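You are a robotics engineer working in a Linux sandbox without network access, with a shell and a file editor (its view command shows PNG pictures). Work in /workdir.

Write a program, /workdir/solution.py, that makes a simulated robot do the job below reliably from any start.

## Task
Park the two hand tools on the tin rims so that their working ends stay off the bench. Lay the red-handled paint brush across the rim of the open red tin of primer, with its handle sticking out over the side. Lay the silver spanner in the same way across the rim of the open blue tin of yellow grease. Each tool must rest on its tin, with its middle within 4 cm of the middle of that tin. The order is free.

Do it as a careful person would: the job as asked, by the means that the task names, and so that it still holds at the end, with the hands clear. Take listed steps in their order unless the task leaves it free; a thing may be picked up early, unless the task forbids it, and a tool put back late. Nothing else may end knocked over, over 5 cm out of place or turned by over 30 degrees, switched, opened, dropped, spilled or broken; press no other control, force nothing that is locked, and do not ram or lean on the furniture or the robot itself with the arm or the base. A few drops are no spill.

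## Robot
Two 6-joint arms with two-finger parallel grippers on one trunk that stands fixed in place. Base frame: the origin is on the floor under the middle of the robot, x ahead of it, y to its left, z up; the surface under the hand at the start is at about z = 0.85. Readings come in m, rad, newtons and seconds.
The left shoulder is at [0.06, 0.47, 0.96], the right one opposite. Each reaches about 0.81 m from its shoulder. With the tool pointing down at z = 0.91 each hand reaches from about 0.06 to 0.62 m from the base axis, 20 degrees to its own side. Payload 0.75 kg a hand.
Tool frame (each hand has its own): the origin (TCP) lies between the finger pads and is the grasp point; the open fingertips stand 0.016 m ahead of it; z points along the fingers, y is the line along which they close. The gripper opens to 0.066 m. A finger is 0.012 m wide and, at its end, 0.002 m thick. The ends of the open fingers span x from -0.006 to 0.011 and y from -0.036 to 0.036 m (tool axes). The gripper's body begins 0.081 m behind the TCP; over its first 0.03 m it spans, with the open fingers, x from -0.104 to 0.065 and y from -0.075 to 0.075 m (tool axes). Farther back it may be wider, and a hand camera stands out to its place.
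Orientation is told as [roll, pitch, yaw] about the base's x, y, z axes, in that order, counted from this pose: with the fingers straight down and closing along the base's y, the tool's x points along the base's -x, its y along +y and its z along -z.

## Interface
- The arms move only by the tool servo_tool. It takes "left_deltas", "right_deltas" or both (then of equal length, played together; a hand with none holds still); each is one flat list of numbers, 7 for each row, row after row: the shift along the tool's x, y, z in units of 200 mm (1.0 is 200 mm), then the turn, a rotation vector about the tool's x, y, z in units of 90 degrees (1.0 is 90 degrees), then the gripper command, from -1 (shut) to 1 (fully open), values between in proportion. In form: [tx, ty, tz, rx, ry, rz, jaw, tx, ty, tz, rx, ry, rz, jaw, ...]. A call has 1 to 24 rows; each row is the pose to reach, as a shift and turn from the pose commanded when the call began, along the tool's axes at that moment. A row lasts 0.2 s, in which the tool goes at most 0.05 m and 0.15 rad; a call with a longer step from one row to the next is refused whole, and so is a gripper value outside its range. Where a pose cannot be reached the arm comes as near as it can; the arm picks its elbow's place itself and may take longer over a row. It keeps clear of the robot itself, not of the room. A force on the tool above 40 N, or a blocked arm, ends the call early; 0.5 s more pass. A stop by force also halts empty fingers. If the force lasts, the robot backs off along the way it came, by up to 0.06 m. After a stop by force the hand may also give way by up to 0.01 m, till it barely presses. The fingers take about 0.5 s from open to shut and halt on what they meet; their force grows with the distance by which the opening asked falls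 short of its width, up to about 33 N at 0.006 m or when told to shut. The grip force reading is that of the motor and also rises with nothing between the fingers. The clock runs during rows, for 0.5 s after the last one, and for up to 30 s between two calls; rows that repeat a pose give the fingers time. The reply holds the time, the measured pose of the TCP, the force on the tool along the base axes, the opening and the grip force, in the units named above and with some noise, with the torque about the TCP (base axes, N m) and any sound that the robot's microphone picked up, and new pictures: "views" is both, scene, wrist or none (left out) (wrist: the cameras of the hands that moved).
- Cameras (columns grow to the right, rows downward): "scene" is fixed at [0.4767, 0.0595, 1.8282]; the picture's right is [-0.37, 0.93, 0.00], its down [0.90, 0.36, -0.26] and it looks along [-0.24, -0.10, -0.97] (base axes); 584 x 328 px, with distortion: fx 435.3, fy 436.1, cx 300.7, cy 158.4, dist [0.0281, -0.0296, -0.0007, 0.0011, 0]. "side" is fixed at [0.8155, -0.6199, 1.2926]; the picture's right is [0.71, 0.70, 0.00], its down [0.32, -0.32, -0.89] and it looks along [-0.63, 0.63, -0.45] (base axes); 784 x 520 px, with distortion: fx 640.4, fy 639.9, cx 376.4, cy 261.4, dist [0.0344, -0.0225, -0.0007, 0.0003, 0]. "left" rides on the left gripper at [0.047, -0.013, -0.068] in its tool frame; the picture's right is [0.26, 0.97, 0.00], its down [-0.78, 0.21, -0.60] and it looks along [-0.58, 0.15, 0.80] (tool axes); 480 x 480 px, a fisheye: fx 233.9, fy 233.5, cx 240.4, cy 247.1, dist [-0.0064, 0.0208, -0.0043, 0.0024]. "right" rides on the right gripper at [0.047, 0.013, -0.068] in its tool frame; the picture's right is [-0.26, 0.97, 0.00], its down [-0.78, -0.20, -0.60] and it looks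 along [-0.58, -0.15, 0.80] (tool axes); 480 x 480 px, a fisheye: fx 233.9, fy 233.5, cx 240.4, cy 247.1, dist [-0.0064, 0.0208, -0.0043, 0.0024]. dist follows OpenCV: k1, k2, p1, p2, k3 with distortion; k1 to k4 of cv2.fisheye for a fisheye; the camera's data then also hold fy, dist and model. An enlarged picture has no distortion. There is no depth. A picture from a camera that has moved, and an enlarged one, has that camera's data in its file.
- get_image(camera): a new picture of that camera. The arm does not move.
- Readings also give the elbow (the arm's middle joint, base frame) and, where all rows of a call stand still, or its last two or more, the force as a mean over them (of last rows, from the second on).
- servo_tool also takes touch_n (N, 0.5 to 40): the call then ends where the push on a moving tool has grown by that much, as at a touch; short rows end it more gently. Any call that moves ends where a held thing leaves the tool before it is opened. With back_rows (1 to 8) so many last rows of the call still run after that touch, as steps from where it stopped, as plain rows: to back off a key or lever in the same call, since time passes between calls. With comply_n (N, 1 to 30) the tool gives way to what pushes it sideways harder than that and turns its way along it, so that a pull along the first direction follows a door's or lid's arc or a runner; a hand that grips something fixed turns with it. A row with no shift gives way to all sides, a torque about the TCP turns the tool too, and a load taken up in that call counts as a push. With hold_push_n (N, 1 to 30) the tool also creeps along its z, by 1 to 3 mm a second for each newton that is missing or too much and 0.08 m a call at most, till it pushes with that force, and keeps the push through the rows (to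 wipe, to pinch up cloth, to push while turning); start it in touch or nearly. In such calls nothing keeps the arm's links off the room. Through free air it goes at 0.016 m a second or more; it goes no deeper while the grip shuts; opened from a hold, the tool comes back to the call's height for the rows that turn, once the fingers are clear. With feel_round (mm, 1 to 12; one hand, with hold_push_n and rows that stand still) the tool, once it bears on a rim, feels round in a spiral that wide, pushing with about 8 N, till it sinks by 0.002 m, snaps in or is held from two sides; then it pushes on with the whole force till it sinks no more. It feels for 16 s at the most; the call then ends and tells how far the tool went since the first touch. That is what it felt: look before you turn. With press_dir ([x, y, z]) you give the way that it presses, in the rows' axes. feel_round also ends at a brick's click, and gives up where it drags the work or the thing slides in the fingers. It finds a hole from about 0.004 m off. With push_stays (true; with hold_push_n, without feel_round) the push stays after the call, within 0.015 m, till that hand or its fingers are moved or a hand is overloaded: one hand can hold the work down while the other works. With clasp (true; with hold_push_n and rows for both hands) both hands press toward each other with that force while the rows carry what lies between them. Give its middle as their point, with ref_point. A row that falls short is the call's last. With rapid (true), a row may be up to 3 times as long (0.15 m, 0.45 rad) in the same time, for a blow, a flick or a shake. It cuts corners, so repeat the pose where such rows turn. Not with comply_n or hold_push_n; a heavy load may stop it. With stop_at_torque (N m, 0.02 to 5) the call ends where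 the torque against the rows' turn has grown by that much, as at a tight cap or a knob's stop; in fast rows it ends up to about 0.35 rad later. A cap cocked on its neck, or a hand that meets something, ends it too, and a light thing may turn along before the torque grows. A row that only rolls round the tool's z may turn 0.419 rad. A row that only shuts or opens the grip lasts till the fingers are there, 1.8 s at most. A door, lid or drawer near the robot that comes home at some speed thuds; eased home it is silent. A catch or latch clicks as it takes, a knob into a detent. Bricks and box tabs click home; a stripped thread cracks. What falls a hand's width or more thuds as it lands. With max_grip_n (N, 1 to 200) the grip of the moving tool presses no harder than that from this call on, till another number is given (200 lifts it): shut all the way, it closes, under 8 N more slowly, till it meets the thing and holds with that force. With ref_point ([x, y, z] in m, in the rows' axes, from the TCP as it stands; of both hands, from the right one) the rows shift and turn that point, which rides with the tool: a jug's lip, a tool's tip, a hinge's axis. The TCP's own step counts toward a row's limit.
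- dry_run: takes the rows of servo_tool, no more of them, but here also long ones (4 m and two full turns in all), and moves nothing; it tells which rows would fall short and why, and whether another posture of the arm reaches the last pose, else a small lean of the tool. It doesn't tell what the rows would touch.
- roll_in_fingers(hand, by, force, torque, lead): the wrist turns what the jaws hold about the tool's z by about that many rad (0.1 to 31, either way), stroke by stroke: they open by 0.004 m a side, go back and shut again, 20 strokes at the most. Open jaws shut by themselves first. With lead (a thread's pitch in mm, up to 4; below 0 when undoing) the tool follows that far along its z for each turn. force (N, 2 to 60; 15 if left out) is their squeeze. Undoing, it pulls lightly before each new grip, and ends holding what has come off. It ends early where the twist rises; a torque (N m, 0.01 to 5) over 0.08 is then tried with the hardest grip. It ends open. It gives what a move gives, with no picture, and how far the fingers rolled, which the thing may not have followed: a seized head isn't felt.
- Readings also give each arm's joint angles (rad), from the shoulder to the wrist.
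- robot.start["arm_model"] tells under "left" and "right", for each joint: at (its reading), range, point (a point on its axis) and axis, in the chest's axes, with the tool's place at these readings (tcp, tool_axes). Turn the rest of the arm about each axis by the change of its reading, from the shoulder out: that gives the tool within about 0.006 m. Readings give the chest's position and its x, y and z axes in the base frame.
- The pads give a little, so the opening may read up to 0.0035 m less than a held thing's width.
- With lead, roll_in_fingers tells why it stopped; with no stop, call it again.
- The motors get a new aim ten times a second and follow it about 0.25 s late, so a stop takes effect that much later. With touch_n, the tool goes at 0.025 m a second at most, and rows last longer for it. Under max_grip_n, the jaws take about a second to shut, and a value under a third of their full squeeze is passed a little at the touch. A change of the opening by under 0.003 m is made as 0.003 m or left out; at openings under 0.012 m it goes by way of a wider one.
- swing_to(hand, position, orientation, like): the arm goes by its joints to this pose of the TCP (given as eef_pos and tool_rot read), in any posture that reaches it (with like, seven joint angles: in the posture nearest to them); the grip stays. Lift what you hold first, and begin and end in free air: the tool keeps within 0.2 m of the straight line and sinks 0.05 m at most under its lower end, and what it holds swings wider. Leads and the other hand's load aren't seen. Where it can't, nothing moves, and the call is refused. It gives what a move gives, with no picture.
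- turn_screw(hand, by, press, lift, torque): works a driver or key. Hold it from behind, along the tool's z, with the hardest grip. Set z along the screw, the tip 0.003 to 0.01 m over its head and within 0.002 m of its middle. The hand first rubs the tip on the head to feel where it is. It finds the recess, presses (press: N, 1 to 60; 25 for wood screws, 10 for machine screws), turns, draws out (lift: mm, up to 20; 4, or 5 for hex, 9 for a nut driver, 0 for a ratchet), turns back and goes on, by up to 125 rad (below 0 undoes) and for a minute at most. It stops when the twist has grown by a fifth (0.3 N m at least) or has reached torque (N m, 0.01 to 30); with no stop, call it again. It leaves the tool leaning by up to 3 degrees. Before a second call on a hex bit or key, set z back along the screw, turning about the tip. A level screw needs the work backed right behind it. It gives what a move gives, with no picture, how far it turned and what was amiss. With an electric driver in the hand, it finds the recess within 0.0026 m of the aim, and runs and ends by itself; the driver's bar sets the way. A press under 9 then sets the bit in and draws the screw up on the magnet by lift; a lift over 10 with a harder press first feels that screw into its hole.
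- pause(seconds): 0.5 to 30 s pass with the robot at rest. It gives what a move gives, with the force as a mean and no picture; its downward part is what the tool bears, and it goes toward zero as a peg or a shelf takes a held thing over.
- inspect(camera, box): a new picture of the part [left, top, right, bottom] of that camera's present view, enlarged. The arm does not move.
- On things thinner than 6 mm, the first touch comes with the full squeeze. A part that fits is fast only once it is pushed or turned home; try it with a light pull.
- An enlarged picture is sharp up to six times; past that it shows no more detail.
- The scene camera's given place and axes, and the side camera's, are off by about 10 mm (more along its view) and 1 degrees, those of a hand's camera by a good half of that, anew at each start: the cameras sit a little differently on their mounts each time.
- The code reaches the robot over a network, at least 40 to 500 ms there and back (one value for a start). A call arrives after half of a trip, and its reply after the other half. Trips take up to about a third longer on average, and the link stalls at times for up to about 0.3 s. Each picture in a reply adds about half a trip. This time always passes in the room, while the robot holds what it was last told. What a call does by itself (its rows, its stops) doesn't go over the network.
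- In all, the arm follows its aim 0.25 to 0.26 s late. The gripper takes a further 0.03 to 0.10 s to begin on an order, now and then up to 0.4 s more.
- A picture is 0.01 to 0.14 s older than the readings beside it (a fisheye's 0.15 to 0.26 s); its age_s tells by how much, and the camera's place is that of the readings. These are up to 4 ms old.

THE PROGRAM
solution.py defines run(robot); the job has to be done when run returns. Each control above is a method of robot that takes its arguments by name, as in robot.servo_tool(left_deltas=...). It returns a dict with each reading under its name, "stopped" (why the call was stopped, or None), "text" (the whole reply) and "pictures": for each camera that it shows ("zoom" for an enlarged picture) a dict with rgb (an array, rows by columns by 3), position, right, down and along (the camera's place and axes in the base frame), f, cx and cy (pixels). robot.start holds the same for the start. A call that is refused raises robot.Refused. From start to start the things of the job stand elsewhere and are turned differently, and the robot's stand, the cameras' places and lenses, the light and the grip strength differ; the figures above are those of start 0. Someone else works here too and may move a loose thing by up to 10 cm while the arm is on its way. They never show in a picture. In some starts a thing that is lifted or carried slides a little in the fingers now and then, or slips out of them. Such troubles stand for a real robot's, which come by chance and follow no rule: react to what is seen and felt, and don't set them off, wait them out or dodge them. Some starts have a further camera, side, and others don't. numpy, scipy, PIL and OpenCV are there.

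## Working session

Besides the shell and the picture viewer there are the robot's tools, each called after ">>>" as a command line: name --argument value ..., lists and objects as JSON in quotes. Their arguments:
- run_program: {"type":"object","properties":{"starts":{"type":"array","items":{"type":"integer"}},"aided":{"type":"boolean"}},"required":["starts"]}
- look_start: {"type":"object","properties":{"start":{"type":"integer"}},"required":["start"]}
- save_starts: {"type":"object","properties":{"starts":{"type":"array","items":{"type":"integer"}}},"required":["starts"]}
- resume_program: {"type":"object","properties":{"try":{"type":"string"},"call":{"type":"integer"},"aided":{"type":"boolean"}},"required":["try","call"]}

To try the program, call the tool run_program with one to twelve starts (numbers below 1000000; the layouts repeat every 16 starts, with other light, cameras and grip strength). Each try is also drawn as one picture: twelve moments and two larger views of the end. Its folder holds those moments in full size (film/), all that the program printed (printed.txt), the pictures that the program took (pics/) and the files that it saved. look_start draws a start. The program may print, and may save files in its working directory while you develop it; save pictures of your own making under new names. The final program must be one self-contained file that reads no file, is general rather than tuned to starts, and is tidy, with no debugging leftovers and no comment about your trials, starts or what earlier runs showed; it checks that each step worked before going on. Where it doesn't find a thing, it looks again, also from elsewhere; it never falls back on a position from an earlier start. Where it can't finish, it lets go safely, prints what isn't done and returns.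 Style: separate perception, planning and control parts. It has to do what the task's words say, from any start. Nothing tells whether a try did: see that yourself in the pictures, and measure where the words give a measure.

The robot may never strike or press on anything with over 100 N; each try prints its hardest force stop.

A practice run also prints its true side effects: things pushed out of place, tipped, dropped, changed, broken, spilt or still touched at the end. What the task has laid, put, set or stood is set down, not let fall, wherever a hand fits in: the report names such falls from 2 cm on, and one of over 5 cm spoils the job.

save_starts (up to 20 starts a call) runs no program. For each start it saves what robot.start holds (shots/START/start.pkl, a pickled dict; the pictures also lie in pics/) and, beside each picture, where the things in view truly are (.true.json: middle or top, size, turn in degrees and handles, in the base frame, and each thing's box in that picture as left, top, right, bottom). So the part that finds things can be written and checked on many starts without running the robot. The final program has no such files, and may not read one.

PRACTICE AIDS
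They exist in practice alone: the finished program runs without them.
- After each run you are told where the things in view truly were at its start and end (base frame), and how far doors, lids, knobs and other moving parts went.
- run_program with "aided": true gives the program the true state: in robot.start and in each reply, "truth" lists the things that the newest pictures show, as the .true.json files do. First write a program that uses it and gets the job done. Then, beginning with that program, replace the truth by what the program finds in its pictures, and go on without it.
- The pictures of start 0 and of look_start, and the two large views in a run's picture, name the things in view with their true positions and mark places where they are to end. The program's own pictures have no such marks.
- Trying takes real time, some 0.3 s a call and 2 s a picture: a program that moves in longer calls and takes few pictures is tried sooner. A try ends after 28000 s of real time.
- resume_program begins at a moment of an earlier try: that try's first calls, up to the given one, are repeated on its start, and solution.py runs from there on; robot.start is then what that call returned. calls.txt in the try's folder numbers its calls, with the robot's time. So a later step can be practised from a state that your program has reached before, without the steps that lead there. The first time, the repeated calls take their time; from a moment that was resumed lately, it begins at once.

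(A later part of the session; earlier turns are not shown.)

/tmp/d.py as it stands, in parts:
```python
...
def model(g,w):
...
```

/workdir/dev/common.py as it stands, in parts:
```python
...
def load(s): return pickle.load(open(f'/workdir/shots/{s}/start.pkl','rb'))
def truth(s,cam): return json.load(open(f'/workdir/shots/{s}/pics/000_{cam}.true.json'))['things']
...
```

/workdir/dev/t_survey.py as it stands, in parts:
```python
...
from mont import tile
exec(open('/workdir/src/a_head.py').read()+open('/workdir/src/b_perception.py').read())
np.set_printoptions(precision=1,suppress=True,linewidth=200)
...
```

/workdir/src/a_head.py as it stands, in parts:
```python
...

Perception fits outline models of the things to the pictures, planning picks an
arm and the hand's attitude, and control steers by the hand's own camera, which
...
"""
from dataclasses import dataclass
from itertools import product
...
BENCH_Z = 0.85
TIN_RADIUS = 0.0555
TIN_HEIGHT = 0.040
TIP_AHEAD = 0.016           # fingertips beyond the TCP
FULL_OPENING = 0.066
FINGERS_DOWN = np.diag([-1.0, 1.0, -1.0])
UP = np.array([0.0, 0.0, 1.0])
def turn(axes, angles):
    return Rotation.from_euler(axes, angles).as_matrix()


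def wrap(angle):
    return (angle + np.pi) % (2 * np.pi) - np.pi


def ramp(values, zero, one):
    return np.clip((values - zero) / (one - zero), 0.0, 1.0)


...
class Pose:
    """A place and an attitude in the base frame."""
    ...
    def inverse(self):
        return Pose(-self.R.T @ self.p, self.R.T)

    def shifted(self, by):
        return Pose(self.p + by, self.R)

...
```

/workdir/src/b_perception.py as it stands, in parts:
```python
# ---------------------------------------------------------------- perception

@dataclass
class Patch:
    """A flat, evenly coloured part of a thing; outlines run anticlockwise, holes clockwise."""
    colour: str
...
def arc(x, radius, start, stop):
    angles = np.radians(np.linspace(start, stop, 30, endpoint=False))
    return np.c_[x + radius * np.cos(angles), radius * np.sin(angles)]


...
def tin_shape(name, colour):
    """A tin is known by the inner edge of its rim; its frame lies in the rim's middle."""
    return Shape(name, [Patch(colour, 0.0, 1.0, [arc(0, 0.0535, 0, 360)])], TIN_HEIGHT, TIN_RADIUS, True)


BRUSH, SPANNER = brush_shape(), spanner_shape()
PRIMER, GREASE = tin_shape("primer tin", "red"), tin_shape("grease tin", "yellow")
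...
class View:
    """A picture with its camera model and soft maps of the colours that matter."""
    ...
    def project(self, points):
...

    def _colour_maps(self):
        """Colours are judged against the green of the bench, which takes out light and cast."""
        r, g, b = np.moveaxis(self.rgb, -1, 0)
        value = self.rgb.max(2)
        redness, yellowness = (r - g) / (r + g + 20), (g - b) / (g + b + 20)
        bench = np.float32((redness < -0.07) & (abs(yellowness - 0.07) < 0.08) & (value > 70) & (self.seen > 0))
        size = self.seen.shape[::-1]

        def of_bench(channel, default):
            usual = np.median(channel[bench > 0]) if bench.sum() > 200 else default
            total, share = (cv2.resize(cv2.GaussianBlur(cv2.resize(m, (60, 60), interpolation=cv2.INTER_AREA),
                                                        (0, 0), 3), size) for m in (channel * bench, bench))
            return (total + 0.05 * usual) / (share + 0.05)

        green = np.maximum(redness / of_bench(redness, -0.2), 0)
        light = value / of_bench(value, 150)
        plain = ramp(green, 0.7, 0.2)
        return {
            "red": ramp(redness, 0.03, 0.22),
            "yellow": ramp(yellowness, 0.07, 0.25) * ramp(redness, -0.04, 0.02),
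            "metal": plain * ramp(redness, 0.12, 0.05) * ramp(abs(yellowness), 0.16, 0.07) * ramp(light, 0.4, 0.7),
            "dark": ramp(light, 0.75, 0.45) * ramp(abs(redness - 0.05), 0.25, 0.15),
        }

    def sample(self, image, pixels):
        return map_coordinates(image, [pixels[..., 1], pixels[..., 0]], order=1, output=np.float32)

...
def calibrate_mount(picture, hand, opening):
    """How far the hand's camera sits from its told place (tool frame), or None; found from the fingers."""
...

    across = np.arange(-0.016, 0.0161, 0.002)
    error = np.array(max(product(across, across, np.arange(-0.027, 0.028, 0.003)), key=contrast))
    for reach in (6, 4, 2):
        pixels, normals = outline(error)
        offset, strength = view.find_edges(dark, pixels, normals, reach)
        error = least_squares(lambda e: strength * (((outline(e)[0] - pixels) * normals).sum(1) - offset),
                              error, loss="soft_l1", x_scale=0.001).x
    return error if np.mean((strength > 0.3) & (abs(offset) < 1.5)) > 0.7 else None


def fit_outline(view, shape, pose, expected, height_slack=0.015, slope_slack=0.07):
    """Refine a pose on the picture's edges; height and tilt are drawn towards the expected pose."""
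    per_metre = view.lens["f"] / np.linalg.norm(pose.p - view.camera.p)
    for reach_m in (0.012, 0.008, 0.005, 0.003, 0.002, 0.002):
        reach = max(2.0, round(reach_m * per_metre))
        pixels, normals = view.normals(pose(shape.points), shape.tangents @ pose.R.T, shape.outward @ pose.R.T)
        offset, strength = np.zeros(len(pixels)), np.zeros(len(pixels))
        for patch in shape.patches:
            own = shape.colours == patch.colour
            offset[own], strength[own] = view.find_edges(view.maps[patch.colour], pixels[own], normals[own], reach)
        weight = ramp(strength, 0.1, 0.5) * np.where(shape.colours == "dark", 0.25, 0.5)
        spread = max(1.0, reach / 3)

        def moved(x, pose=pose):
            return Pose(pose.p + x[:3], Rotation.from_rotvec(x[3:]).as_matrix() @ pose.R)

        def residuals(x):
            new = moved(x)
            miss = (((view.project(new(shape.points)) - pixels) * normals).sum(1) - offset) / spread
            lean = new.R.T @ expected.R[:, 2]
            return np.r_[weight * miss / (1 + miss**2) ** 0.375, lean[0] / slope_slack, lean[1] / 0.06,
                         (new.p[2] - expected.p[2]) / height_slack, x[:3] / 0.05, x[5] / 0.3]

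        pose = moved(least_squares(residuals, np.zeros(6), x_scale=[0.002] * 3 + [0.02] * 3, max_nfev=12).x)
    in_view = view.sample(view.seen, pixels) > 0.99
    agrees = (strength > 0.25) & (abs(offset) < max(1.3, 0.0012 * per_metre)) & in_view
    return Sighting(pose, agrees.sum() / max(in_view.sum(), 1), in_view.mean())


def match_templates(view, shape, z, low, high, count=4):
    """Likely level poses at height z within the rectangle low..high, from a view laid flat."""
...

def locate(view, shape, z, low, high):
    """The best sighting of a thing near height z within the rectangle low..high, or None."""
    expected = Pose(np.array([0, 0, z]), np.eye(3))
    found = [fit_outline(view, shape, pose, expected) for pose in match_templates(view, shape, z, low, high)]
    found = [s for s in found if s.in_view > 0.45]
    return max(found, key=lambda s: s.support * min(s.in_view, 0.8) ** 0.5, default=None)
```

View /workdir/dev/v.png

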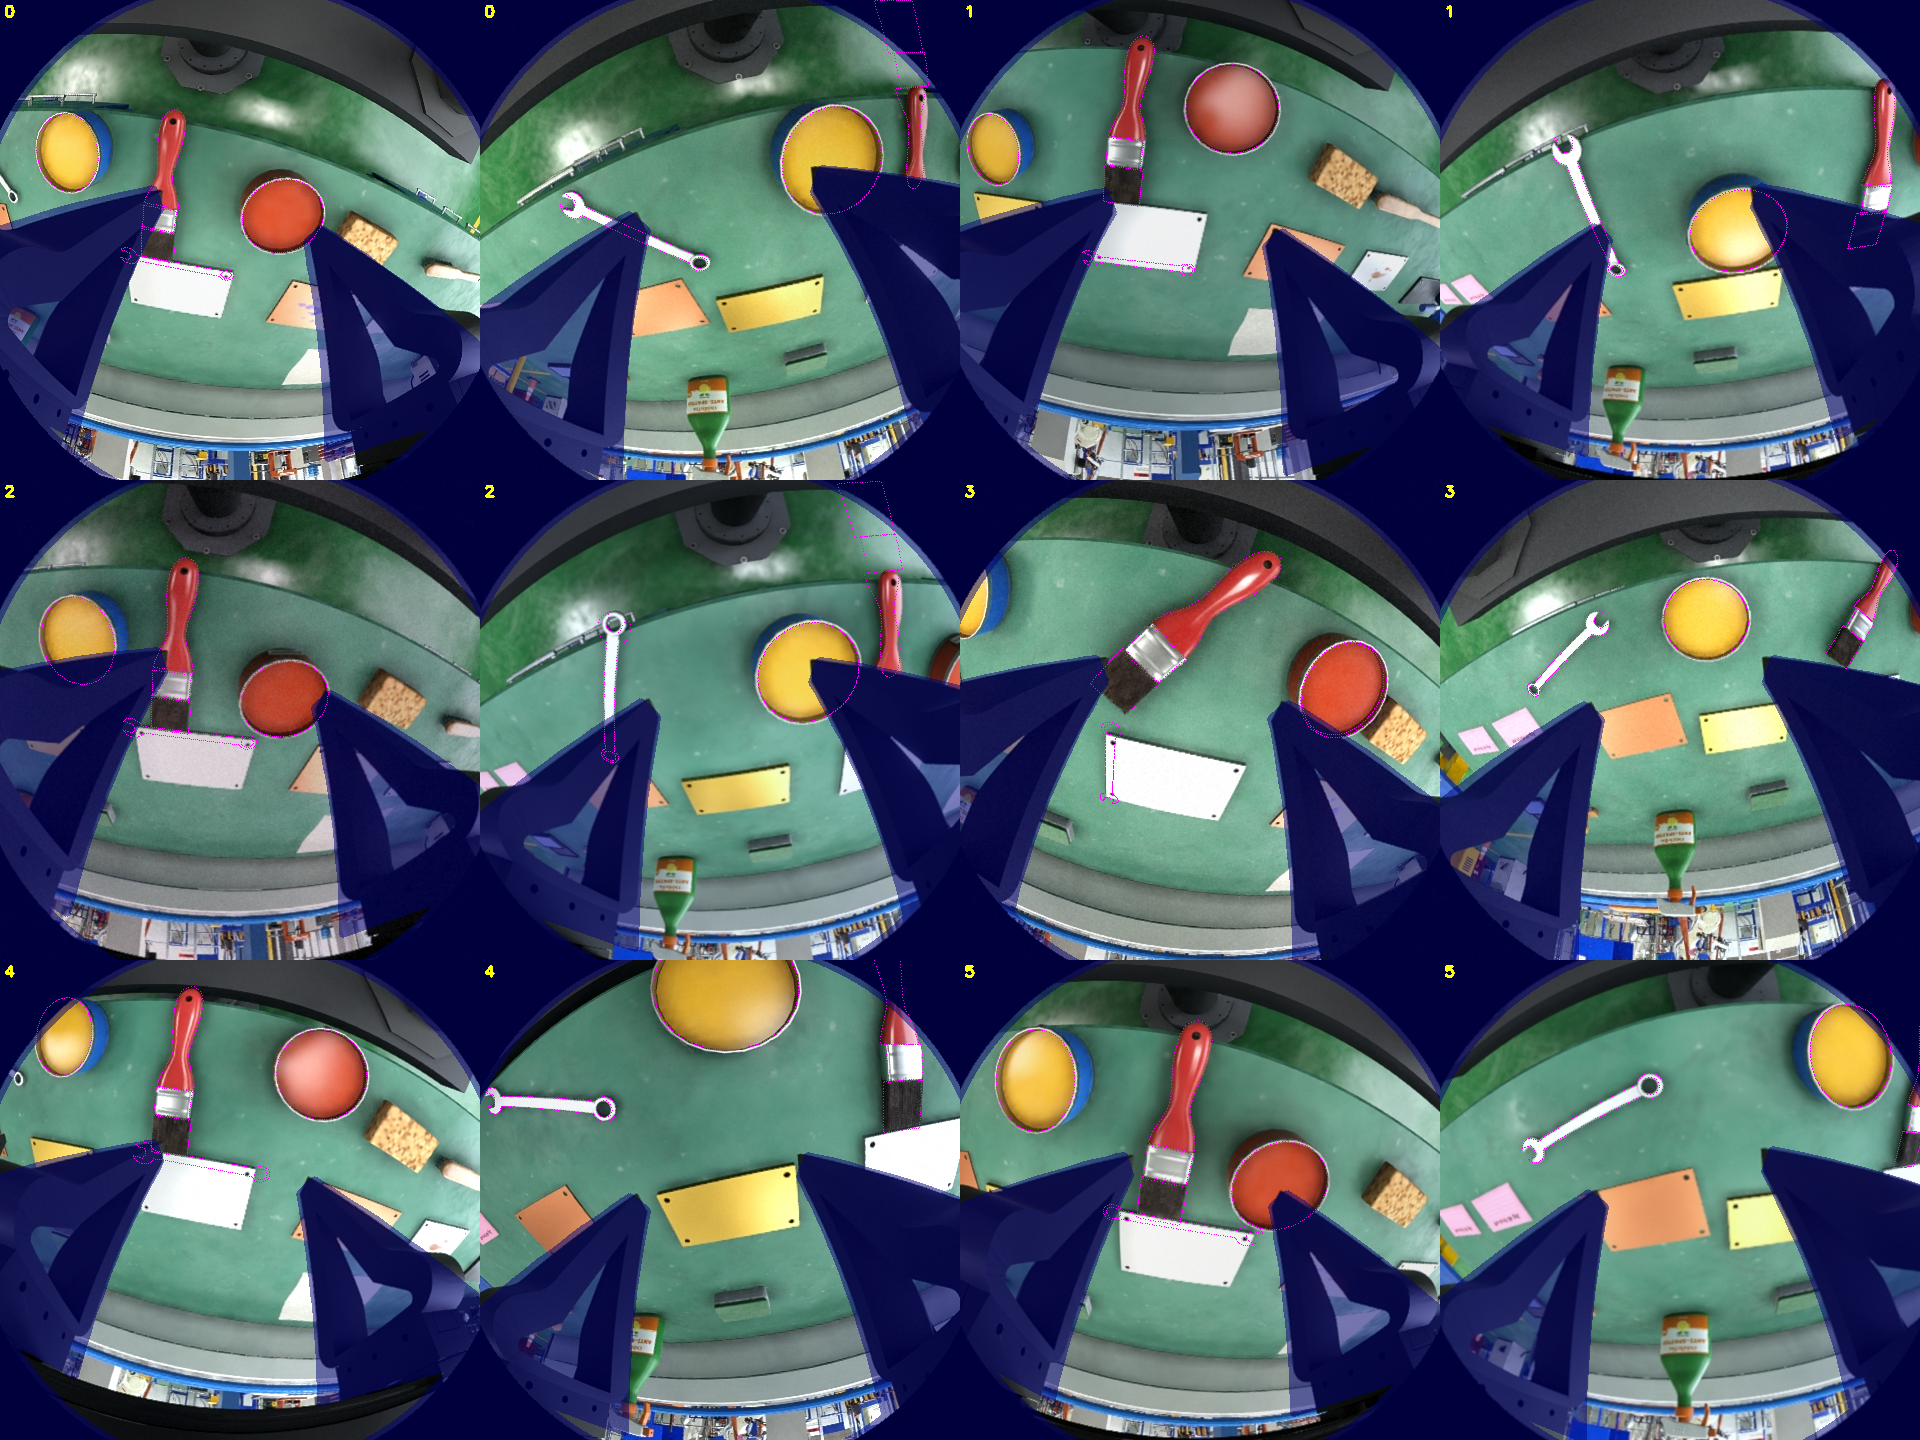

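```bash
cd /workdir; df -h . | tail -1; python3 - <<'E'
s=open('src/b_perception.py').read()
s=s.replace('''            "red": ramp(redness, 0.03, 0.22),
            "yellow": ramp(yellowness, 0.07, 0.25) * ramp(redness, -0.04, 0.02),
''','''            "red": ramp(redness, 0.03, 0.22) * ramp(hue, 0.55, 0.42),
            "yellow": ramp(yellowness, 0.07, 0.25) * ramp(redness, -0.04, 0.02) * ramp(hue, 0.35, 0.48),
''')
s=s.replace('''        plain = ramp(green, 0.7, 0.2)
''','''        plain = ramp(green, 0.7, 0.2)
        hue = (g - b) / np.maximum(r - b, 10)
''')
s=s.replace('''ramp(abs(redness - 0.05), 0.25, 0.15),
''','''ramp(abs(redness - 0.05), 0.25, 0.15),
            "clutter": np.maximum(plain * ramp(light, 0.4, 0.7), ramp(yellowness, -0.05, -0.15)),
''')
s=s.replace('''.sum(1) - offset) / spread
''','''.sum(1) + x[6] - offset) / spread
''')
s=s.replace("x[:3] / 0.05, x[5] / 0.3]","x[:3] / 0.05, x[5] / 0.3,\n                         x[6] / (0.01 if shape.is_round else 0.7)]")
s=s.replace("Rotation.from_rotvec(x[3:])","Rotation.from_rotvec(x[3:6])")
s=s.replace("np.zeros(6), x_scale=[0.002] * 3 + [0.02] * 3, max_nfev=12","np.zeros(7), x_scale=[0.002] * 3 + [0.02] * 3 + [1], max_nfev=12")
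s=s.replace("arc(0, 0.0535, 0, 360)","arc(0, 0.0525, 0, 360)")
s=s.replace("> 0.7 else None","> 0.6 else None")
s=s.replace('''    def _colour_maps(self):''','''    def without(self, shape, pose):
        """The same view with the part that this thing covers left out."""
        other = copy(self)
        other.seen = self.seen.copy()
        for patch in shape.patches:
            own = shape.colours == patch.colour
            outline = np.int32(self.project(pose(shape.points[own] + shape.outward[own] * 6)))
            cv2.fillPoly(other.seen, [outline], 0)
        return other

    def _colour_maps(self):''')
i=s.index('def locate(')
s=s[:i]+'''def best_of(sightings, least_in_view):
    sure = [s for s in sightings if s.in_view > least_in_view and s.support > SURE]
    return max(sure, key=lambda s: s.support * min(s.in_view, 0.8) ** 0.5, default=None)


def locate(view, shape, z, low, high, least_in_view=0.55):
    """The best sighting of a thing near height z within the rectangle low..high, or None."""
    level = Pose(np.array([0, 0, z]), np.eye(3))
    return best_of([fit_outline(view, shape, pose, level) for pose in match_templates(view, shape, z, low, high)],
                   least_in_view)


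def follow(view, shape, last, least_in_view=0.3):
    """Find a thing again close to where it was last seen, or None."""
    direct = best_of([fit_outline(view, shape, last, last)], least_in_view)
    if direct and direct.support > 0.75:
        return direct
    starts = match_templates(view, shape, last.p[2], last.p[:2] - 0.05, last.p[:2] + 0.05, count=2)
    return best_of([fit_outline(view, shape, pose, last) for pose in [last, *starts]], least_in_view)


'''
s=s.replace("# ---------------------------------------------------------------- perception\n","# ---------------------------------------------------------------- perception\n\nSURE = 0.6                  # support from which a sighting is believed\n\n")
open('src/b_perception.py','w').write(s)
s=open('src/a_head.py').read()
s=s.replace("from dataclasses","from copy import copy\nfrom dataclasses")
open('src/a_head.py','w').write(s)
E
cat > src/c_planning.py <<'E'
# ------------------------------------------------------------------ planning

TIP = np.array([0.001, 0.0, TIP_AHEAD])     # between the fingertips, in the tool frame
CARRY_GAP = 0.022                           # under a carried tool, above the rims
HOVER_GAP = 0.10                            # under the fingertips at the first close look


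@dataclass
class Job:
    tool: Shape
    tin: Shape
    holds: tuple        # places to pinch, the best first: (x along the tool, its width there)
    opening: float      # how much wider than the tool the fingers come down


JOBS = (Job(BRUSH, PRIMER, ((-0.030, 0.020), (-0.045, 0.024)), 0.024),
        Job(SPANNER, GREASE, ((0.003, 0.013), (0.02, 0.013), (-0.015, 0.013), (0.035, 0.013), (-0.03, 0.013)), 0.021))


def attitude(yaw, pitch=0.0, roll=0.0):
    return turn("xyz", [roll, pitch, yaw]) @ FINGERS_DOWN


def angles_of(R):
    """Yaw, pitch and roll of a hand's attitude."""
    return Rotation.from_matrix(R @ FINGERS_DOWN).as_euler("xyz")[::-1]


def hand_at(tip, R):
    return Pose(tip - R @ TIP, R)


class Reach:
    """The geometry of one arm, as far as choosing poses needs it."""

    def __init__(self, model, chest):
        points = np.array(model["point"]) + chest
        self.shoulder = points[1]
        self.full = np.linalg.norm(points[3] - points[1]) + np.linalg.norm(points[5] - points[3])
        self.hand_length = np.linalg.norm(model["tcp"] + chest - points[5])

    def wrist(self, hand):
        return hand([0, 0, -self.hand_length]) - self.shoulder

    def spare(self, hand):
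        """How much farther the arm could stretch."""
        return self.full - np.linalg.norm(self.wrist(hand))

    def bearing(self, hand):
        x, y, _ = self.wrist(hand)
        return np.arctan2(y, x)

    def twist(self, hand):
        """The turn of the last joint from its middle."""
        return wrap(angles_of(hand.R)[0] - self.bearing(hand))

    def nearest(self, hand, spare=0.008):
        """The pose itself, or drawn in towards the shoulder until it is in reach."""
        wrist = self.wrist(hand)
        radius = np.hypot(*wrist[:2])
        most = np.sqrt(max((self.full - spare) ** 2 - wrist[2] ** 2, 0.01))
        return hand.shifted(-max(0.0, radius - most) / radius * wrist * [1, 1, 0])

    def strain(self, hand):
        """A cost that grows towards the limits of the arm and is infinite beyond them."""
        spare, twist = self.spare(hand), abs(self.twist(hand))
        if spare < 0.012 or twist > 2.75 or np.hypot(*self.wrist(hand)[:2]) < 0.16:
            return np.inf
        return 3 * (max(0.0, 0.05 - spare) / 0.03) ** 2 + 0.1 * twist + 3 * max(0.0, twist - 2.3)


@dataclass
class Grasp:
    """How a hand takes a tool."""
    side: str
    x: float
    width: float
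    opening: float
    flip: float         # 0 or pi between the tool's heading and the hand's yaw
    pitch: float
    roll: float

    def hand(self, shape, tool, gap=0.0):
        """The hand's pose with the fingertips this far above the tool's underside."""
        return hand_at(tool([self.x, 0, -shape.rest_z]) + gap * UP,
                       attitude(tool.heading + self.flip, self.pitch, self.roll))


def axis_points(shape, pose):
    return pose(np.linspace(-1, 1, 13)[:, None] * [shape.half_length, 0, 0])[:, :2]


def crowding(job, laid, scene, reaches):
    """A cost for laying the tool where it comes near the other things or the arms' bases."""
    own = axis_points(job.tool, laid)
    others = [(reach.shoulder[None, :2], 0.16) for reach in reaches.values()]
    for shape, pose in scene.items():
        if shape not in (job.tool, job.tin):
            others.append((pose.p[None, :2], 0.19) if shape.is_round else (axis_points(shape, pose), 0.08))
    return sum((max(0.0, room - np.linalg.norm(own[:, None] - points, axis=2).min()) / 0.03) ** 2
               for points, room in others)


def finger_trouble(job, grasp, scene, view):
    """A cost for what stands or lies where the fingers come down."""
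    tool, cost = scene[job.tool], 0.0
    out = np.linspace(grasp.width / 2 + 0.006, grasp.opening / 2 + 0.006, 4)
    spots = tool([[grasp.x + dx, side * y, -job.tool.rest_z]
                  for dx in (-0.006, 0, 0.006) for side in (-1, 1) for y in out])
    if view is not None:
        cost += 12 * view.sample(view.maps["clutter"], view.project(spots)).mean()
    for shape, pose in scene.items():
        if shape.is_round:
            depth = np.clip(pose.p[2] - spots[:, 2].min(), 0, TIN_HEIGHT)
            to_wall = abs(np.linalg.norm(spots[:, :2] - pose.p[:2], axis=1) - TIN_RADIUS).min()
            cost += (max(0.0, 0.004 + 0.36 * depth - to_wall) / 0.006) ** 2
    return cost


def laid_pose(job, tin, heading):
    return Pose(tin.p + job.tool.rest_z * UP, turn("z", heading))


def best_lay(job, reach, in_hand, twist, scene, reaches):
    """The best heading to lay a held tool in, with its cost."""
    options = []
    for heading in np.radians(np.arange(0, 360, 10)):
        laid = laid_pose(job, scene[job.tin], heading)
        hand = laid.shifted(CARRY_GAP * UP) @ in_hand.inverse()
        cost = reach.strain(hand)
        if np.isfinite(cost):
            cost += 0.25 * abs(reach.twist(hand) - twist) + crowding(job, laid, scene, reaches)
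        options.append((cost, heading))
    return min(options)


def plan_grasp(job, scene, reaches, view=None, sides=("left", "right")):
    """The cheapest grasp from which the same hand can go on to the tin, or None."""
    tool, options = scene[job.tool], []
    for side, (rank, (x, width)), flip, pitch, roll in product(
            sides, enumerate(job.holds), (0.0, np.pi), np.radians([0, -12, 12, -22, 22, -32, 32]),
            np.radians([0, -9, 9])):
        grasp = Grasp(side, x, width, width + job.opening, flip, pitch, roll)
        hand = grasp.hand(job.tool, tool, 0.04)
        cost = reaches[side].strain(hand) + 0.5 * rank + 1.5 * abs(pitch) + 8 * pitch**2 + 15 * abs(roll)
        if np.isfinite(cost):
            options.append((cost + finger_trouble(job, grasp, scene, view), grasp, hand))
    best, chosen = np.inf, None
    for cost, grasp, hand in sorted(options, key=lambda option: option[0]):
        if cost >= best:
            break
        reach = reaches[grasp.side]
        in_hand = grasp.hand(job.tool, tool).inverse() @ tool
        cost += best_lay(job, reach, in_hand, reach.twist(hand), scene, reaches)[0]
        if cost < best:
            best, chosen = cost, grasp
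    return chosen


def lie_of(job, tool, tin):
    """A tool's middle from the tin's: along the tool, across it, and its underside above the rim."""
    along, across, _ = turn("z", -tool.heading) @ (tool.p - tin.p)
    return along, across, tin.R[:, 2] @ (tool.p - tin.p) - job.tool.rest_z


def is_parked(job, tool, tin):
    along, across, above = lie_of(job, tool, tin)
    return np.hypot(along, across) < 0.028 and abs(across) < 0.022 and abs(above) < 0.018 and abs(tool.slope) < 0.2


E
cat > src/d_control.py <<'E'
# ------------------------------------------------------------------- control

BENCH_AREA = (np.array([0.15, -0.70]), np.array([0.62, 0.70]))


class Setback(Exception):
    """A step did not turn out as planned."""


class Arm:
    """One arm: it keeps the commanded pose, the latest readings and its camera's calibration."""

    def __init__(self, robot, side):
        self.robot, self.side = robot, side
        self.outward = 1 if side == "left" else -1
        self.reach = Reach(robot.start["arm_model"][side], np.array(robot.start["chest position"]))
        self.mount_errors = []
        self.jaw = 1.0
        self._read(robot.start)
        self.commanded = self.pose
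        self.calibrate(robot.start["pictures"][side])

    def _read(self, reply):
        self.pose = Pose(np.array(reply[f"{self.side}_eef_pos"]), attitude(*reply[f"{self.side}_tool_rot"][::-1]))
        self.width = reply[f"{self.side}_width"]

    def _play(self, poses):
        origin = self.commanded.inverse()
        rows = []
        for pose in poses:
            step = origin @ pose
            rows += [*(step.p / 0.2), *(Rotation.from_matrix(step.R).as_rotvec() / (np.pi / 2)), self.jaw]
        reply = self.robot.servo_tool(**{f"{self.side}_deltas": [float(value) for value in rows]})
        self._read(reply)
        self.commanded = self.pose if reply["stopped"] else poses[-1]
        if reply["stopped"]:
            raise Setback(f"the {self.side} arm {reply['stopped']}")

    def move(self, goal, step=0.035, turn_step=0.13):
        """Command a straight move, turning the way round that the last joint allows."""
        start, goal = self.commanded, self.reach.nearest(goal)
        first, last = angles_of(start.R), angles_of(goal.R)
        first[0], last[0] = (self.reach.bearing(pose) + self.reach.twist(pose) for pose in (start, goal))
        if abs(wrap(last[0] - first[0])) < 0.35:
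            last[0] = first[0] + wrap(last[0] - first[0])
        count = int(max(np.linalg.norm(goal.p - start.p) / step, np.linalg.norm(last - first) / turn_step)) + 1
        poses = [Pose(start.p + share * (goal.p - start.p), attitude(*(first + share * (last - first))))
                 for share in np.arange(1, count + 1) / count] + [goal]
        for index in range(0, len(poses), 22):
            self._play(poses[index:index + 22])

    def steer(self, goal, step=0.02):
        """Move by what the readings lack of the goal, which takes out the arm's sag and friction."""
        self.move(Pose(self.commanded.p + goal.p - self.pose.p, goal.R), step, 0.1)

    def rise_to(self, tip_z):
        """Go straight up until the fingertips are at least this high."""
        for _ in range(3):
            lack = tip_z - self.pose(TIP)[2]
            if lack < 0.004:
                break
            self.move(self.commanded.shifted((lack + 0.003) * UP), 0.015)

    def feel_down(self, gap, beyond):
        """Sink towards a surface about gap below; True once the arm hangs back, as it does on touch."""
        floor = self.pose.p[2] - gap - beyond
        lag = self.pose.p[2] - self.commanded.p[2]
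        for _ in range(int((gap + beyond) / 0.003) + 5):
            self.move(self.commanded.shifted(-0.003 * UP))
            now = self.pose.p[2] - self.commanded.p[2]
            if self.pose.p[2] > floor + beyond + 0.006:
                lag = now
            elif now - lag > 0.0035:
                return True
            if self.pose.p[2] <= floor:
                break
        return False

    def grip(self, opening):
        self.jaw = float(np.clip(2 * opening / FULL_OPENING - 1, -1, 1))
        self._play([self.commanded] * 3)

    def calibrate(self, picture):
        error = calibrate_mount(picture, self.pose, self.width)
        if error is not None:
            self.mount_errors.append(error)

    def look(self):
        picture = self.robot.get_image(camera=self.side)["pictures"][self.side]
        if len(self.mount_errors) < 3 and self.width > 0.06:
            self.calibrate(picture)
        error = np.median(self.mount_errors, axis=0) if self.mount_errors else np.zeros(3)
        return View(picture, self.pose, self.width, error)

    def go_to_lookout(self, x=0.30, y=0.24):
        self.move(Pose(np.array([x, self.outward * y, 1.15]), attitude(0.0, -0.26)))

    def stand_aside(self):
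        self.move(Pose(np.array([0.30, self.outward * 0.42, 1.12]), attitude(0.0)))


class Worker:
    def __init__(self, robot):
        self.robot = robot
        self.arms = {side: Arm(robot, side) for side in ("left", "right")}
        self.reaches = {side: arm.reach for side, arm in self.arms.items()}
        self.scene = {}

    def survey(self):
        found = {}
        for arm in self.arms.values():
            arm.go_to_lookout()
        for arm in self.arms.values():
            view = arm.look()
            for shape in (PRIMER, GREASE, BRUSH, SPANNER):
                seen = locate(view, shape, BENCH_Z + shape.rest_z, *BENCH_AREA)
                if seen:
                    distance = np.linalg.norm(seen.pose.p - view.camera.p)
                    if shape not in found or distance < found[shape][0]:
                        found[shape] = distance, seen.pose
        self.scene = {shape: pose for shape, (_, pose) in found.items()}

    def sight_tool(self, arm, job):
        view = arm.look()
        seen = follow(view, job.tool, self.scene[job.tool])
        if seen is None:
            raise Setback(f"the {job.tool.name} is no longer where it was")
        self.scene[job.tool] = seen.pose
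        return view

    def pick(self, job):
        grasp = plan_grasp(job, self.scene, self.reaches)
        if grasp is None:
            raise Setback("no reach")
        arm = self.arms[grasp.side]
        for other in self.arms.values():
            if other is not arm:
                other.stand_aside()
        arm.move(grasp.hand(job.tool, self.scene[job.tool], HOVER_GAP))
        view = self.sight_tool(arm, job)
        grasp = plan_grasp(job, self.scene, self.reaches, view, [grasp.side]) or grasp
        arm.grip(grasp.opening)
        arm.move(grasp.hand(job.tool, self.scene[job.tool], 0.075))
        self.sight_tool(arm, job)
        for gap in (0.04, 0.026, 0.023, 0.022):
            arm.steer(grasp.hand(job.tool, self.scene[job.tool], gap))
            self.sight_tool(arm, job)
            miss = grasp.hand(job.tool, self.scene[job.tool]).inverse()(arm.pose.p)
            off = self.scene[job.tool].inverse()(arm.pose(TIP)) - [grasp.x, 0, -job.tool.rest_z]
            if gap < 0.03 and abs(off[1]) < 0.003 and abs(off[0]) < 0.005:
                break
        arm.steer(grasp.hand(job.tool, self.scene[job.tool], 0.009), 0.008)
        gap = arm.pose(TIP)[2] - grasp.hand(job.tool, self.scene[job.tool])(TIP)[2]
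        arm.feel_down(gap, 0.006)
        self.sight_tool(arm, job)
        arm.move(arm.commanded.shifted(0.005 * UP))
        arm.grip(0.0)
        if abs(arm.width - grasp.width) > 0.006:
            raise Setback("missed")
        view = arm.look()
        tip = arm.pose(TIP)
        tool = self.scene[job.tool]
        tool = tool.shifted(tool.R[:, 1] * (tool.R[:, 1] @ (tip - tool.p)))
        seen = follow(view, job.tool, tool)
        self.in_hand = arm.pose.inverse() @ (seen.pose if seen else tool)
        self.level = Pose(np.zeros(3), turn("z", -tool.heading) @ tool.R)
        arm.rise_to(tip[2] + TIN_HEIGHT + CARRY_GAP)
        return arm

    def sight_load(self, arm, job):
        if arm.width < 0.007:
            raise Setback("lost")
        view = arm.look()
        seen = follow(view, job.tool, arm.pose @ self.in_hand)
        if seen:
            self.in_hand = arm.pose.inverse() @ seen.pose
        return view.without(job.tool, arm.pose @ self.in_hand)

    def place(self, arm, job):
        self.sight_load(arm, job)
        cost, heading = best_lay(job, arm.reach, self.in_hand, arm.reach.twist(arm.pose), self.scene, self.reaches)

        def goal(gap):
            return laid_pose(job, self.scene[job.tin], heading).shifted(gap * UP) @ self.level @ self.in_hand.inverse()

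        def sight():
            seen = follow(self.sight_load(arm, job), job.tin, self.scene[job.tin], 0.22)
            if seen is None:
                raise Setback("tin lost")
            self.scene[job.tin] = seen.pose
            return lie_of(job, arm.pose @ self.in_hand, seen.pose)

        over = goal(CARRY_GAP)
        over.p[2] += arm.pose(TIP)[2] - over(TIP)[2] + 0.006
        arm.move(over, 0.02, 0.1)
        sight()
        for gap in (0.022, 0.016, 0.014):
            arm.steer(goal(gap))
            along, across, above = sight()
            if np.hypot(along, across) < 0.007 and gap < 0.02:
                break
        arm.feel_down(above, 0.006)
        sight()
        arm.move(arm.commanded.shifted(0.005 * UP))
        arm.grip(arm.width + 0.026)
        self.scene[job.tool] = arm.pose @ self.in_hand
        arm.rise_to(arm.pose(TIP)[2] + 0.07)
        arm.grip(FULL_OPENING)
        view = self.sight_tool(arm, job)
        seen = follow(view.without(job.tool, self.scene[job.tool]), job.tin, self.scene[job.tin])
        if seen:
            self.scene[job.tin] = seen.pose
        print(job.tool.name, "parked:", is_parked(job, self.scene[job.tool], self.scene[job.tin]),
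              np.round(lie_of(job, self.scene[job.tool], self.scene[job.tin]), 4))


def run(robot):
    worker = Worker(robot)
    worker.survey()
    for job in JOBS:
        try:
            arm = worker.pick(job)
            worker.place(arm, job)
        except (Setback, KeyError) as setback:
            print("setback", repr(setback))
            for arm in worker.arms.values():
                arm.grip(FULL_OPENING)
                arm.rise_to(1.0)
    for arm in worker.arms.values():
        arm.go_to_lookout()
        arm.look()
E
cat > src/z_debug.py <<'E'


# ---- dev only
import pickle, time, traceback
np.set_printoptions(precision=1, suppress=True, linewidth=220)
_NAMES={'paint brush':'paint brush','spanner':'seventeen millimetre spanner','primer tin':'open primer tin','grease tin':'open grease tin'}
class _Proxy:
    def __init__(s,robot):
        s._r=robot;s.start=robot.start;s.Refused=robot.Refused;s.n=0;s.log=[];s.truth={};s.fits=[]
        s._note('start',{},robot.start)
    def _note(s,name,kw,r):
        for t in r.get('truth',[]) or []: s.truth[t['name']]=t
        for c,p in r.get('pictures',{}).items(): p['tag']='%03d_%s'%(s.n,c)
        s.log.append((s.n,name,kw,{k:v for k,v in r.items() if k not in('pictures','text')}))
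    def __getattr__(s,name):
        def call(**kw):
            r=getattr(s._r,name)(**kw);s.n+=1;s._note(name,kw,r);return r
        return call
_P=None
_play0=Arm._play
def _play(self,poses):
    try: _play0(self,poses)
    finally:
        r=_P.log[-1][3];g=poses[-1]
        print(' #%d t%.0f %s n%d cmd'%(_P.n,r['time'],self.side[0],len(poses)),g.p*1000,np.degrees(angles_of(g.R)).round().astype(int),'lag',(self.pose.p-g.p)*1000,'F',np.array(r[self.side+'_ft_force']).round().astype(int),'w%.1f'%(self.width*1000),r['stopped'] or '',r.get('sound',''))
Arm._play=_play
def _report(kind,view,shape,s):
    t=_P.truth.get(_NAMES[shape.name]);line='   %s %s %s: '%(view.lens.get('tag'),kind,shape.name)
    _P.fits.append((view.lens.get('tag'),shape.name,None if s is None else (s.pose.p,s.pose.R,s.support,s.in_view),view.camera.p,None if view.hand is None else (view.hand.p,view.hand.R),t))
    if s is None: print(line,'none');return
    line+='p %s h%.0f slope%.1f up%s s%.2f v%.2f'%(s.pose.p*1000,np.degrees(s.pose.heading),np.degrees(s.pose.slope),np.degrees(s.pose.R[:2,2]),s.support,s.in_view)
    if view.hand is not None: line+=' tip@%s'%((s.pose.inverse()(view.hand(TIP))+[0,0,0 if shape.is_round else shape.rest_z])*1000)
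    if t: line+=' | true %s y%.0f t%.0f'%(np.array(t['centre'])*1000,t['yaw'],t.get('tilt',0))
    print(line)
def _wrap(name):
    f=globals()[name]
    def g(view,shape,*a,**k):
        s=f(view,shape,*a,**k);_report(name,view,shape,s);return s
    globals()[name]=g
for _n in('locate','follow','find_anywhere','refit_in_hand'):
    if _n in globals(): _wrap(_n)
def _show(name):
    f=globals()[name]
    def g(*a,**k):
        t0=time.time();s=f(*a,**k);print('   ',name,s*1000 if isinstance(s,np.ndarray) else s,'%.1fs'%(time.time()-t0));return s
    globals()[name]=g
_show('plan_grasp');_show('calibrate_mount')
_fd=Arm.feel_down
def _feel(self,*a,**k):
    r=_fd(self,*a,**k);print('    felt',r,a);return r
Arm.feel_down=_feel
_run=run
def run(robot):
    global _P
    _P=_Proxy(robot)
    try: _run(_P)
    finally:
        pickle.dump((_P.log,_P.fits),open('log.pkl','wb'))
        print('\n'*3+'.'*3000)
E
cat > build.sh <<'E'
#!/bin/sh
cd /workdir
cat src/a_head.py src/b_perception.py src/c_planning.py src/d_control.py > solution.py
[ "$1" = final ] || cat src/z_debug.py >> solution.py
python3 -c "import ast;ast.parse(open('/workdir/solution.py').read())"
E
chmod +x build.sh; sed -i "/'\.'\*3000/d" src/z_debug.py; ./build.sh; python3 - <<'E'
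import sys,time; sys.path.insert(0,'/workdir/dev')
from common import *
exec(''.join(open('/workdir/src/'+f).read() for f in('a_head.py','b_perception.py','c_planning.py')))
NAMES={'paint brush':BRUSH,'seventeen millimetre spanner':SPANNER,'open primer tin':PRIMER,'open grease tin':GREASE}
for s in range(16):
    d=load(s);T={}
    for c in d['pictures']:
        for t in truth(s,c):T[t['name']]=t
    scene={sh:Pose(np.array([*T[n]['centre'][:2],BENCH_Z+sh.rest_z]),turn('z',np.radians(T[n]['yaw']))) for n,sh in NAMES.items()}
    reaches={k:Reach(d['arm_model'][k],np.array(d['chest position'])) for k in('left','right')}
    for job in JOBS:
        t0=time.time();g=plan_grasp(job,scene,reaches);r=reaches[g.side];h=g.hand(job.tool,scene[job.tool]);ih=h.inverse()@scene[job.tool]
        c,hd=best_lay(job,r,ih,r.twist(h),scene,reaches);L=laid_pose(job,scene[job.tin],hd);h2=L.shifted(CARRY_GAP*UP)@ih.inverse()
        print(s,job.tool.name,g.side,g.x,'flip%.0f pitch%.0f roll%.0f'%tuple(np.degrees([g.flip,g.pitch,g.roll])),'head %.0f->%.0f twist %.0f->%.0f'%tuple(np.degrees([scene[job.tool].heading,hd,r.twist(h),r.twist(h2)])),'spare %.0f %.0f cost %.1f'%(r.spare(h)*1000,r.spare(h2)*1000,c),'%.1fs'%(time.time()-t0))
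        scene[job.tool]=L
print(r.full,r.hand_length)
E
```

```text
/dev/vda        252G  1.5G   80G   2% /
0 paint brush left -0.03 flip0 pitch0 roll0 head 0->10 twist 51->47 spare 101 198 cost 0.1 0.0s
0 spanner right 0.003 flip180 pitch0 roll0 head -137->240 twist 12->5 spare 208 65 cost 0.0 0.1s
1 paint brush left -0.03 flip0 pitch0 roll0 head 0->10 twist 41->38 spare 240 307 cost 0.1 0.0s
1 spanner right 0.02 flip180 pitch-12 roll0 head 176->230 twist -62->-8 spare 178 38 cost 0.7 0.1s
2 paint brush left -0.03 flip0 pitch0 roll0 head 0->10 twist 53->50 spare 76 138 cost 0.1 0.0s
2 spanner right 0.003 flip0 pitch0 roll0 head -30->350 twist -61->-61 spare 226 53 cost 0.1 0.1s
3 paint brush left -0.03 flip0 pitch0 roll0 head -33->340 twist 23->18 spare 165 261 cost 0.1 0.0s
3 spanner right 0.003 flip180 pitch0 roll0 head 112->150 twist -85->-80 spare 315 176 cost 0.2 0.1s
4 paint brush left -0.03 flip0 pitch0 roll0 head 0->10 twist 54->48 spare 227 333 cost 0.1 0.1s
4 spanner right 0.003 flip180 pitch0 roll0 head -121->250 twist 7->2 spare 257 61 cost 0.0 0.1s
5 paint brush left -0.03 flip0 pitch0 roll0 head 0->10 twist 55->53 spare 132 182 cost 0.1 0.0s
5 spanner right 0.003 flip180 pitch0 roll0 head -80->310 twist 77->72 spare 288 97 cost 0.1 0.1s
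6 paint brush left -0.03 flip180 pitch-12 roll0 head -175->190 twist 59->53 spare 67 170 cost 0.1 0.0s
6 spanner right 0.003 flip0 pitch0 roll0 head -89->320 twist -89->-89 spare 256 112 cost 0.2 0.1s
7 paint brush left -0.03 flip0 pitch0 roll0 head 2->10 twist 50->48 spare 215 280 cost 0.1 0.0s
7 spanner right 0.003 flip0 pitch-12 roll0 head 1->40 twist -37->-28 spare 183 46 cost 0.1 0.1s
8 paint brush left -0.03 flip180 pitch0 roll0 head -141->240 twist 81->78 spare 186 233 cost 0.2 0.0s
8 spanner right 0.003 flip180 pitch0 roll0 head -106->280 twist 39->42 spare 247 108 cost 0.1 0.1s
9 paint brush left -0.03 flip0 pitch0 roll0 head 0->10 twist 47->41 spare 206 234 cost 0.1 0.0s
9 spanner right 0.003 flip0 pitch-12 roll0 head 64->70 twist 42->11 spare 298 49 cost 0.2 0.1s
10 paint brush left -0.03 flip0 pitch0 roll0 head 0->10 twist 58->60 spare 186 288 cost 0.1 0.0s
10 spanner right 0.003 flip0 pitch0 roll0 head 98->130 twist 57->60 spare 322 56 cost 0.1 0.1s
11 paint brush left -0.03 flip180 pitch0 roll0 head 27->40 twist -89->-89 spare 161 260 cost 0.2 0.0s
11 spanner right 0.003 flip180 pitch0 roll0 head -97->280 twist 46->46 spare 368 125 cost 0.1 0.1s
12 paint brush left -0.03 flip180 pitch0 roll0 head 91->120 twist -26->-20 spare 121 208 cost 0.1 0.0s
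12 spanner right 0.003 flip180 pitch0 roll0 head -89->270 twist 42->40 spare 252 59 cost 0.1 0.1s
13 paint brush left -0.03 flip180 pitch0 roll0 head 158->180 twist 26->27 spare 144 187 cost 0.1 0.0s
13 spanner right 0.003 flip0 pitch0 roll0 head 79->110 twist 49->48 spare 225 40 cost 0.4 0.1s
14 paint brush left -0.03 flip180 pitch0 roll0 head -151->230 twist 67->64 spare 214 227 cost 0.1 0.0s
14 spanner right 0.003 flip180 pitch-12 roll0 head -123->250 twist 10->5 spare 234 40 cost 0.4 0.1s
15 paint brush left -0.03 flip0 pitch0 roll0 head 0->20 twist 41->44 spare 243 255 cost 0.1 0.0s
15 spanner right 0.003 flip0 pitch-32 roll0 head 68->40 twist 19->-31 spare 271 46 cost 0.5 0.2s
0.6058602673809304 0.19982247120882074
```

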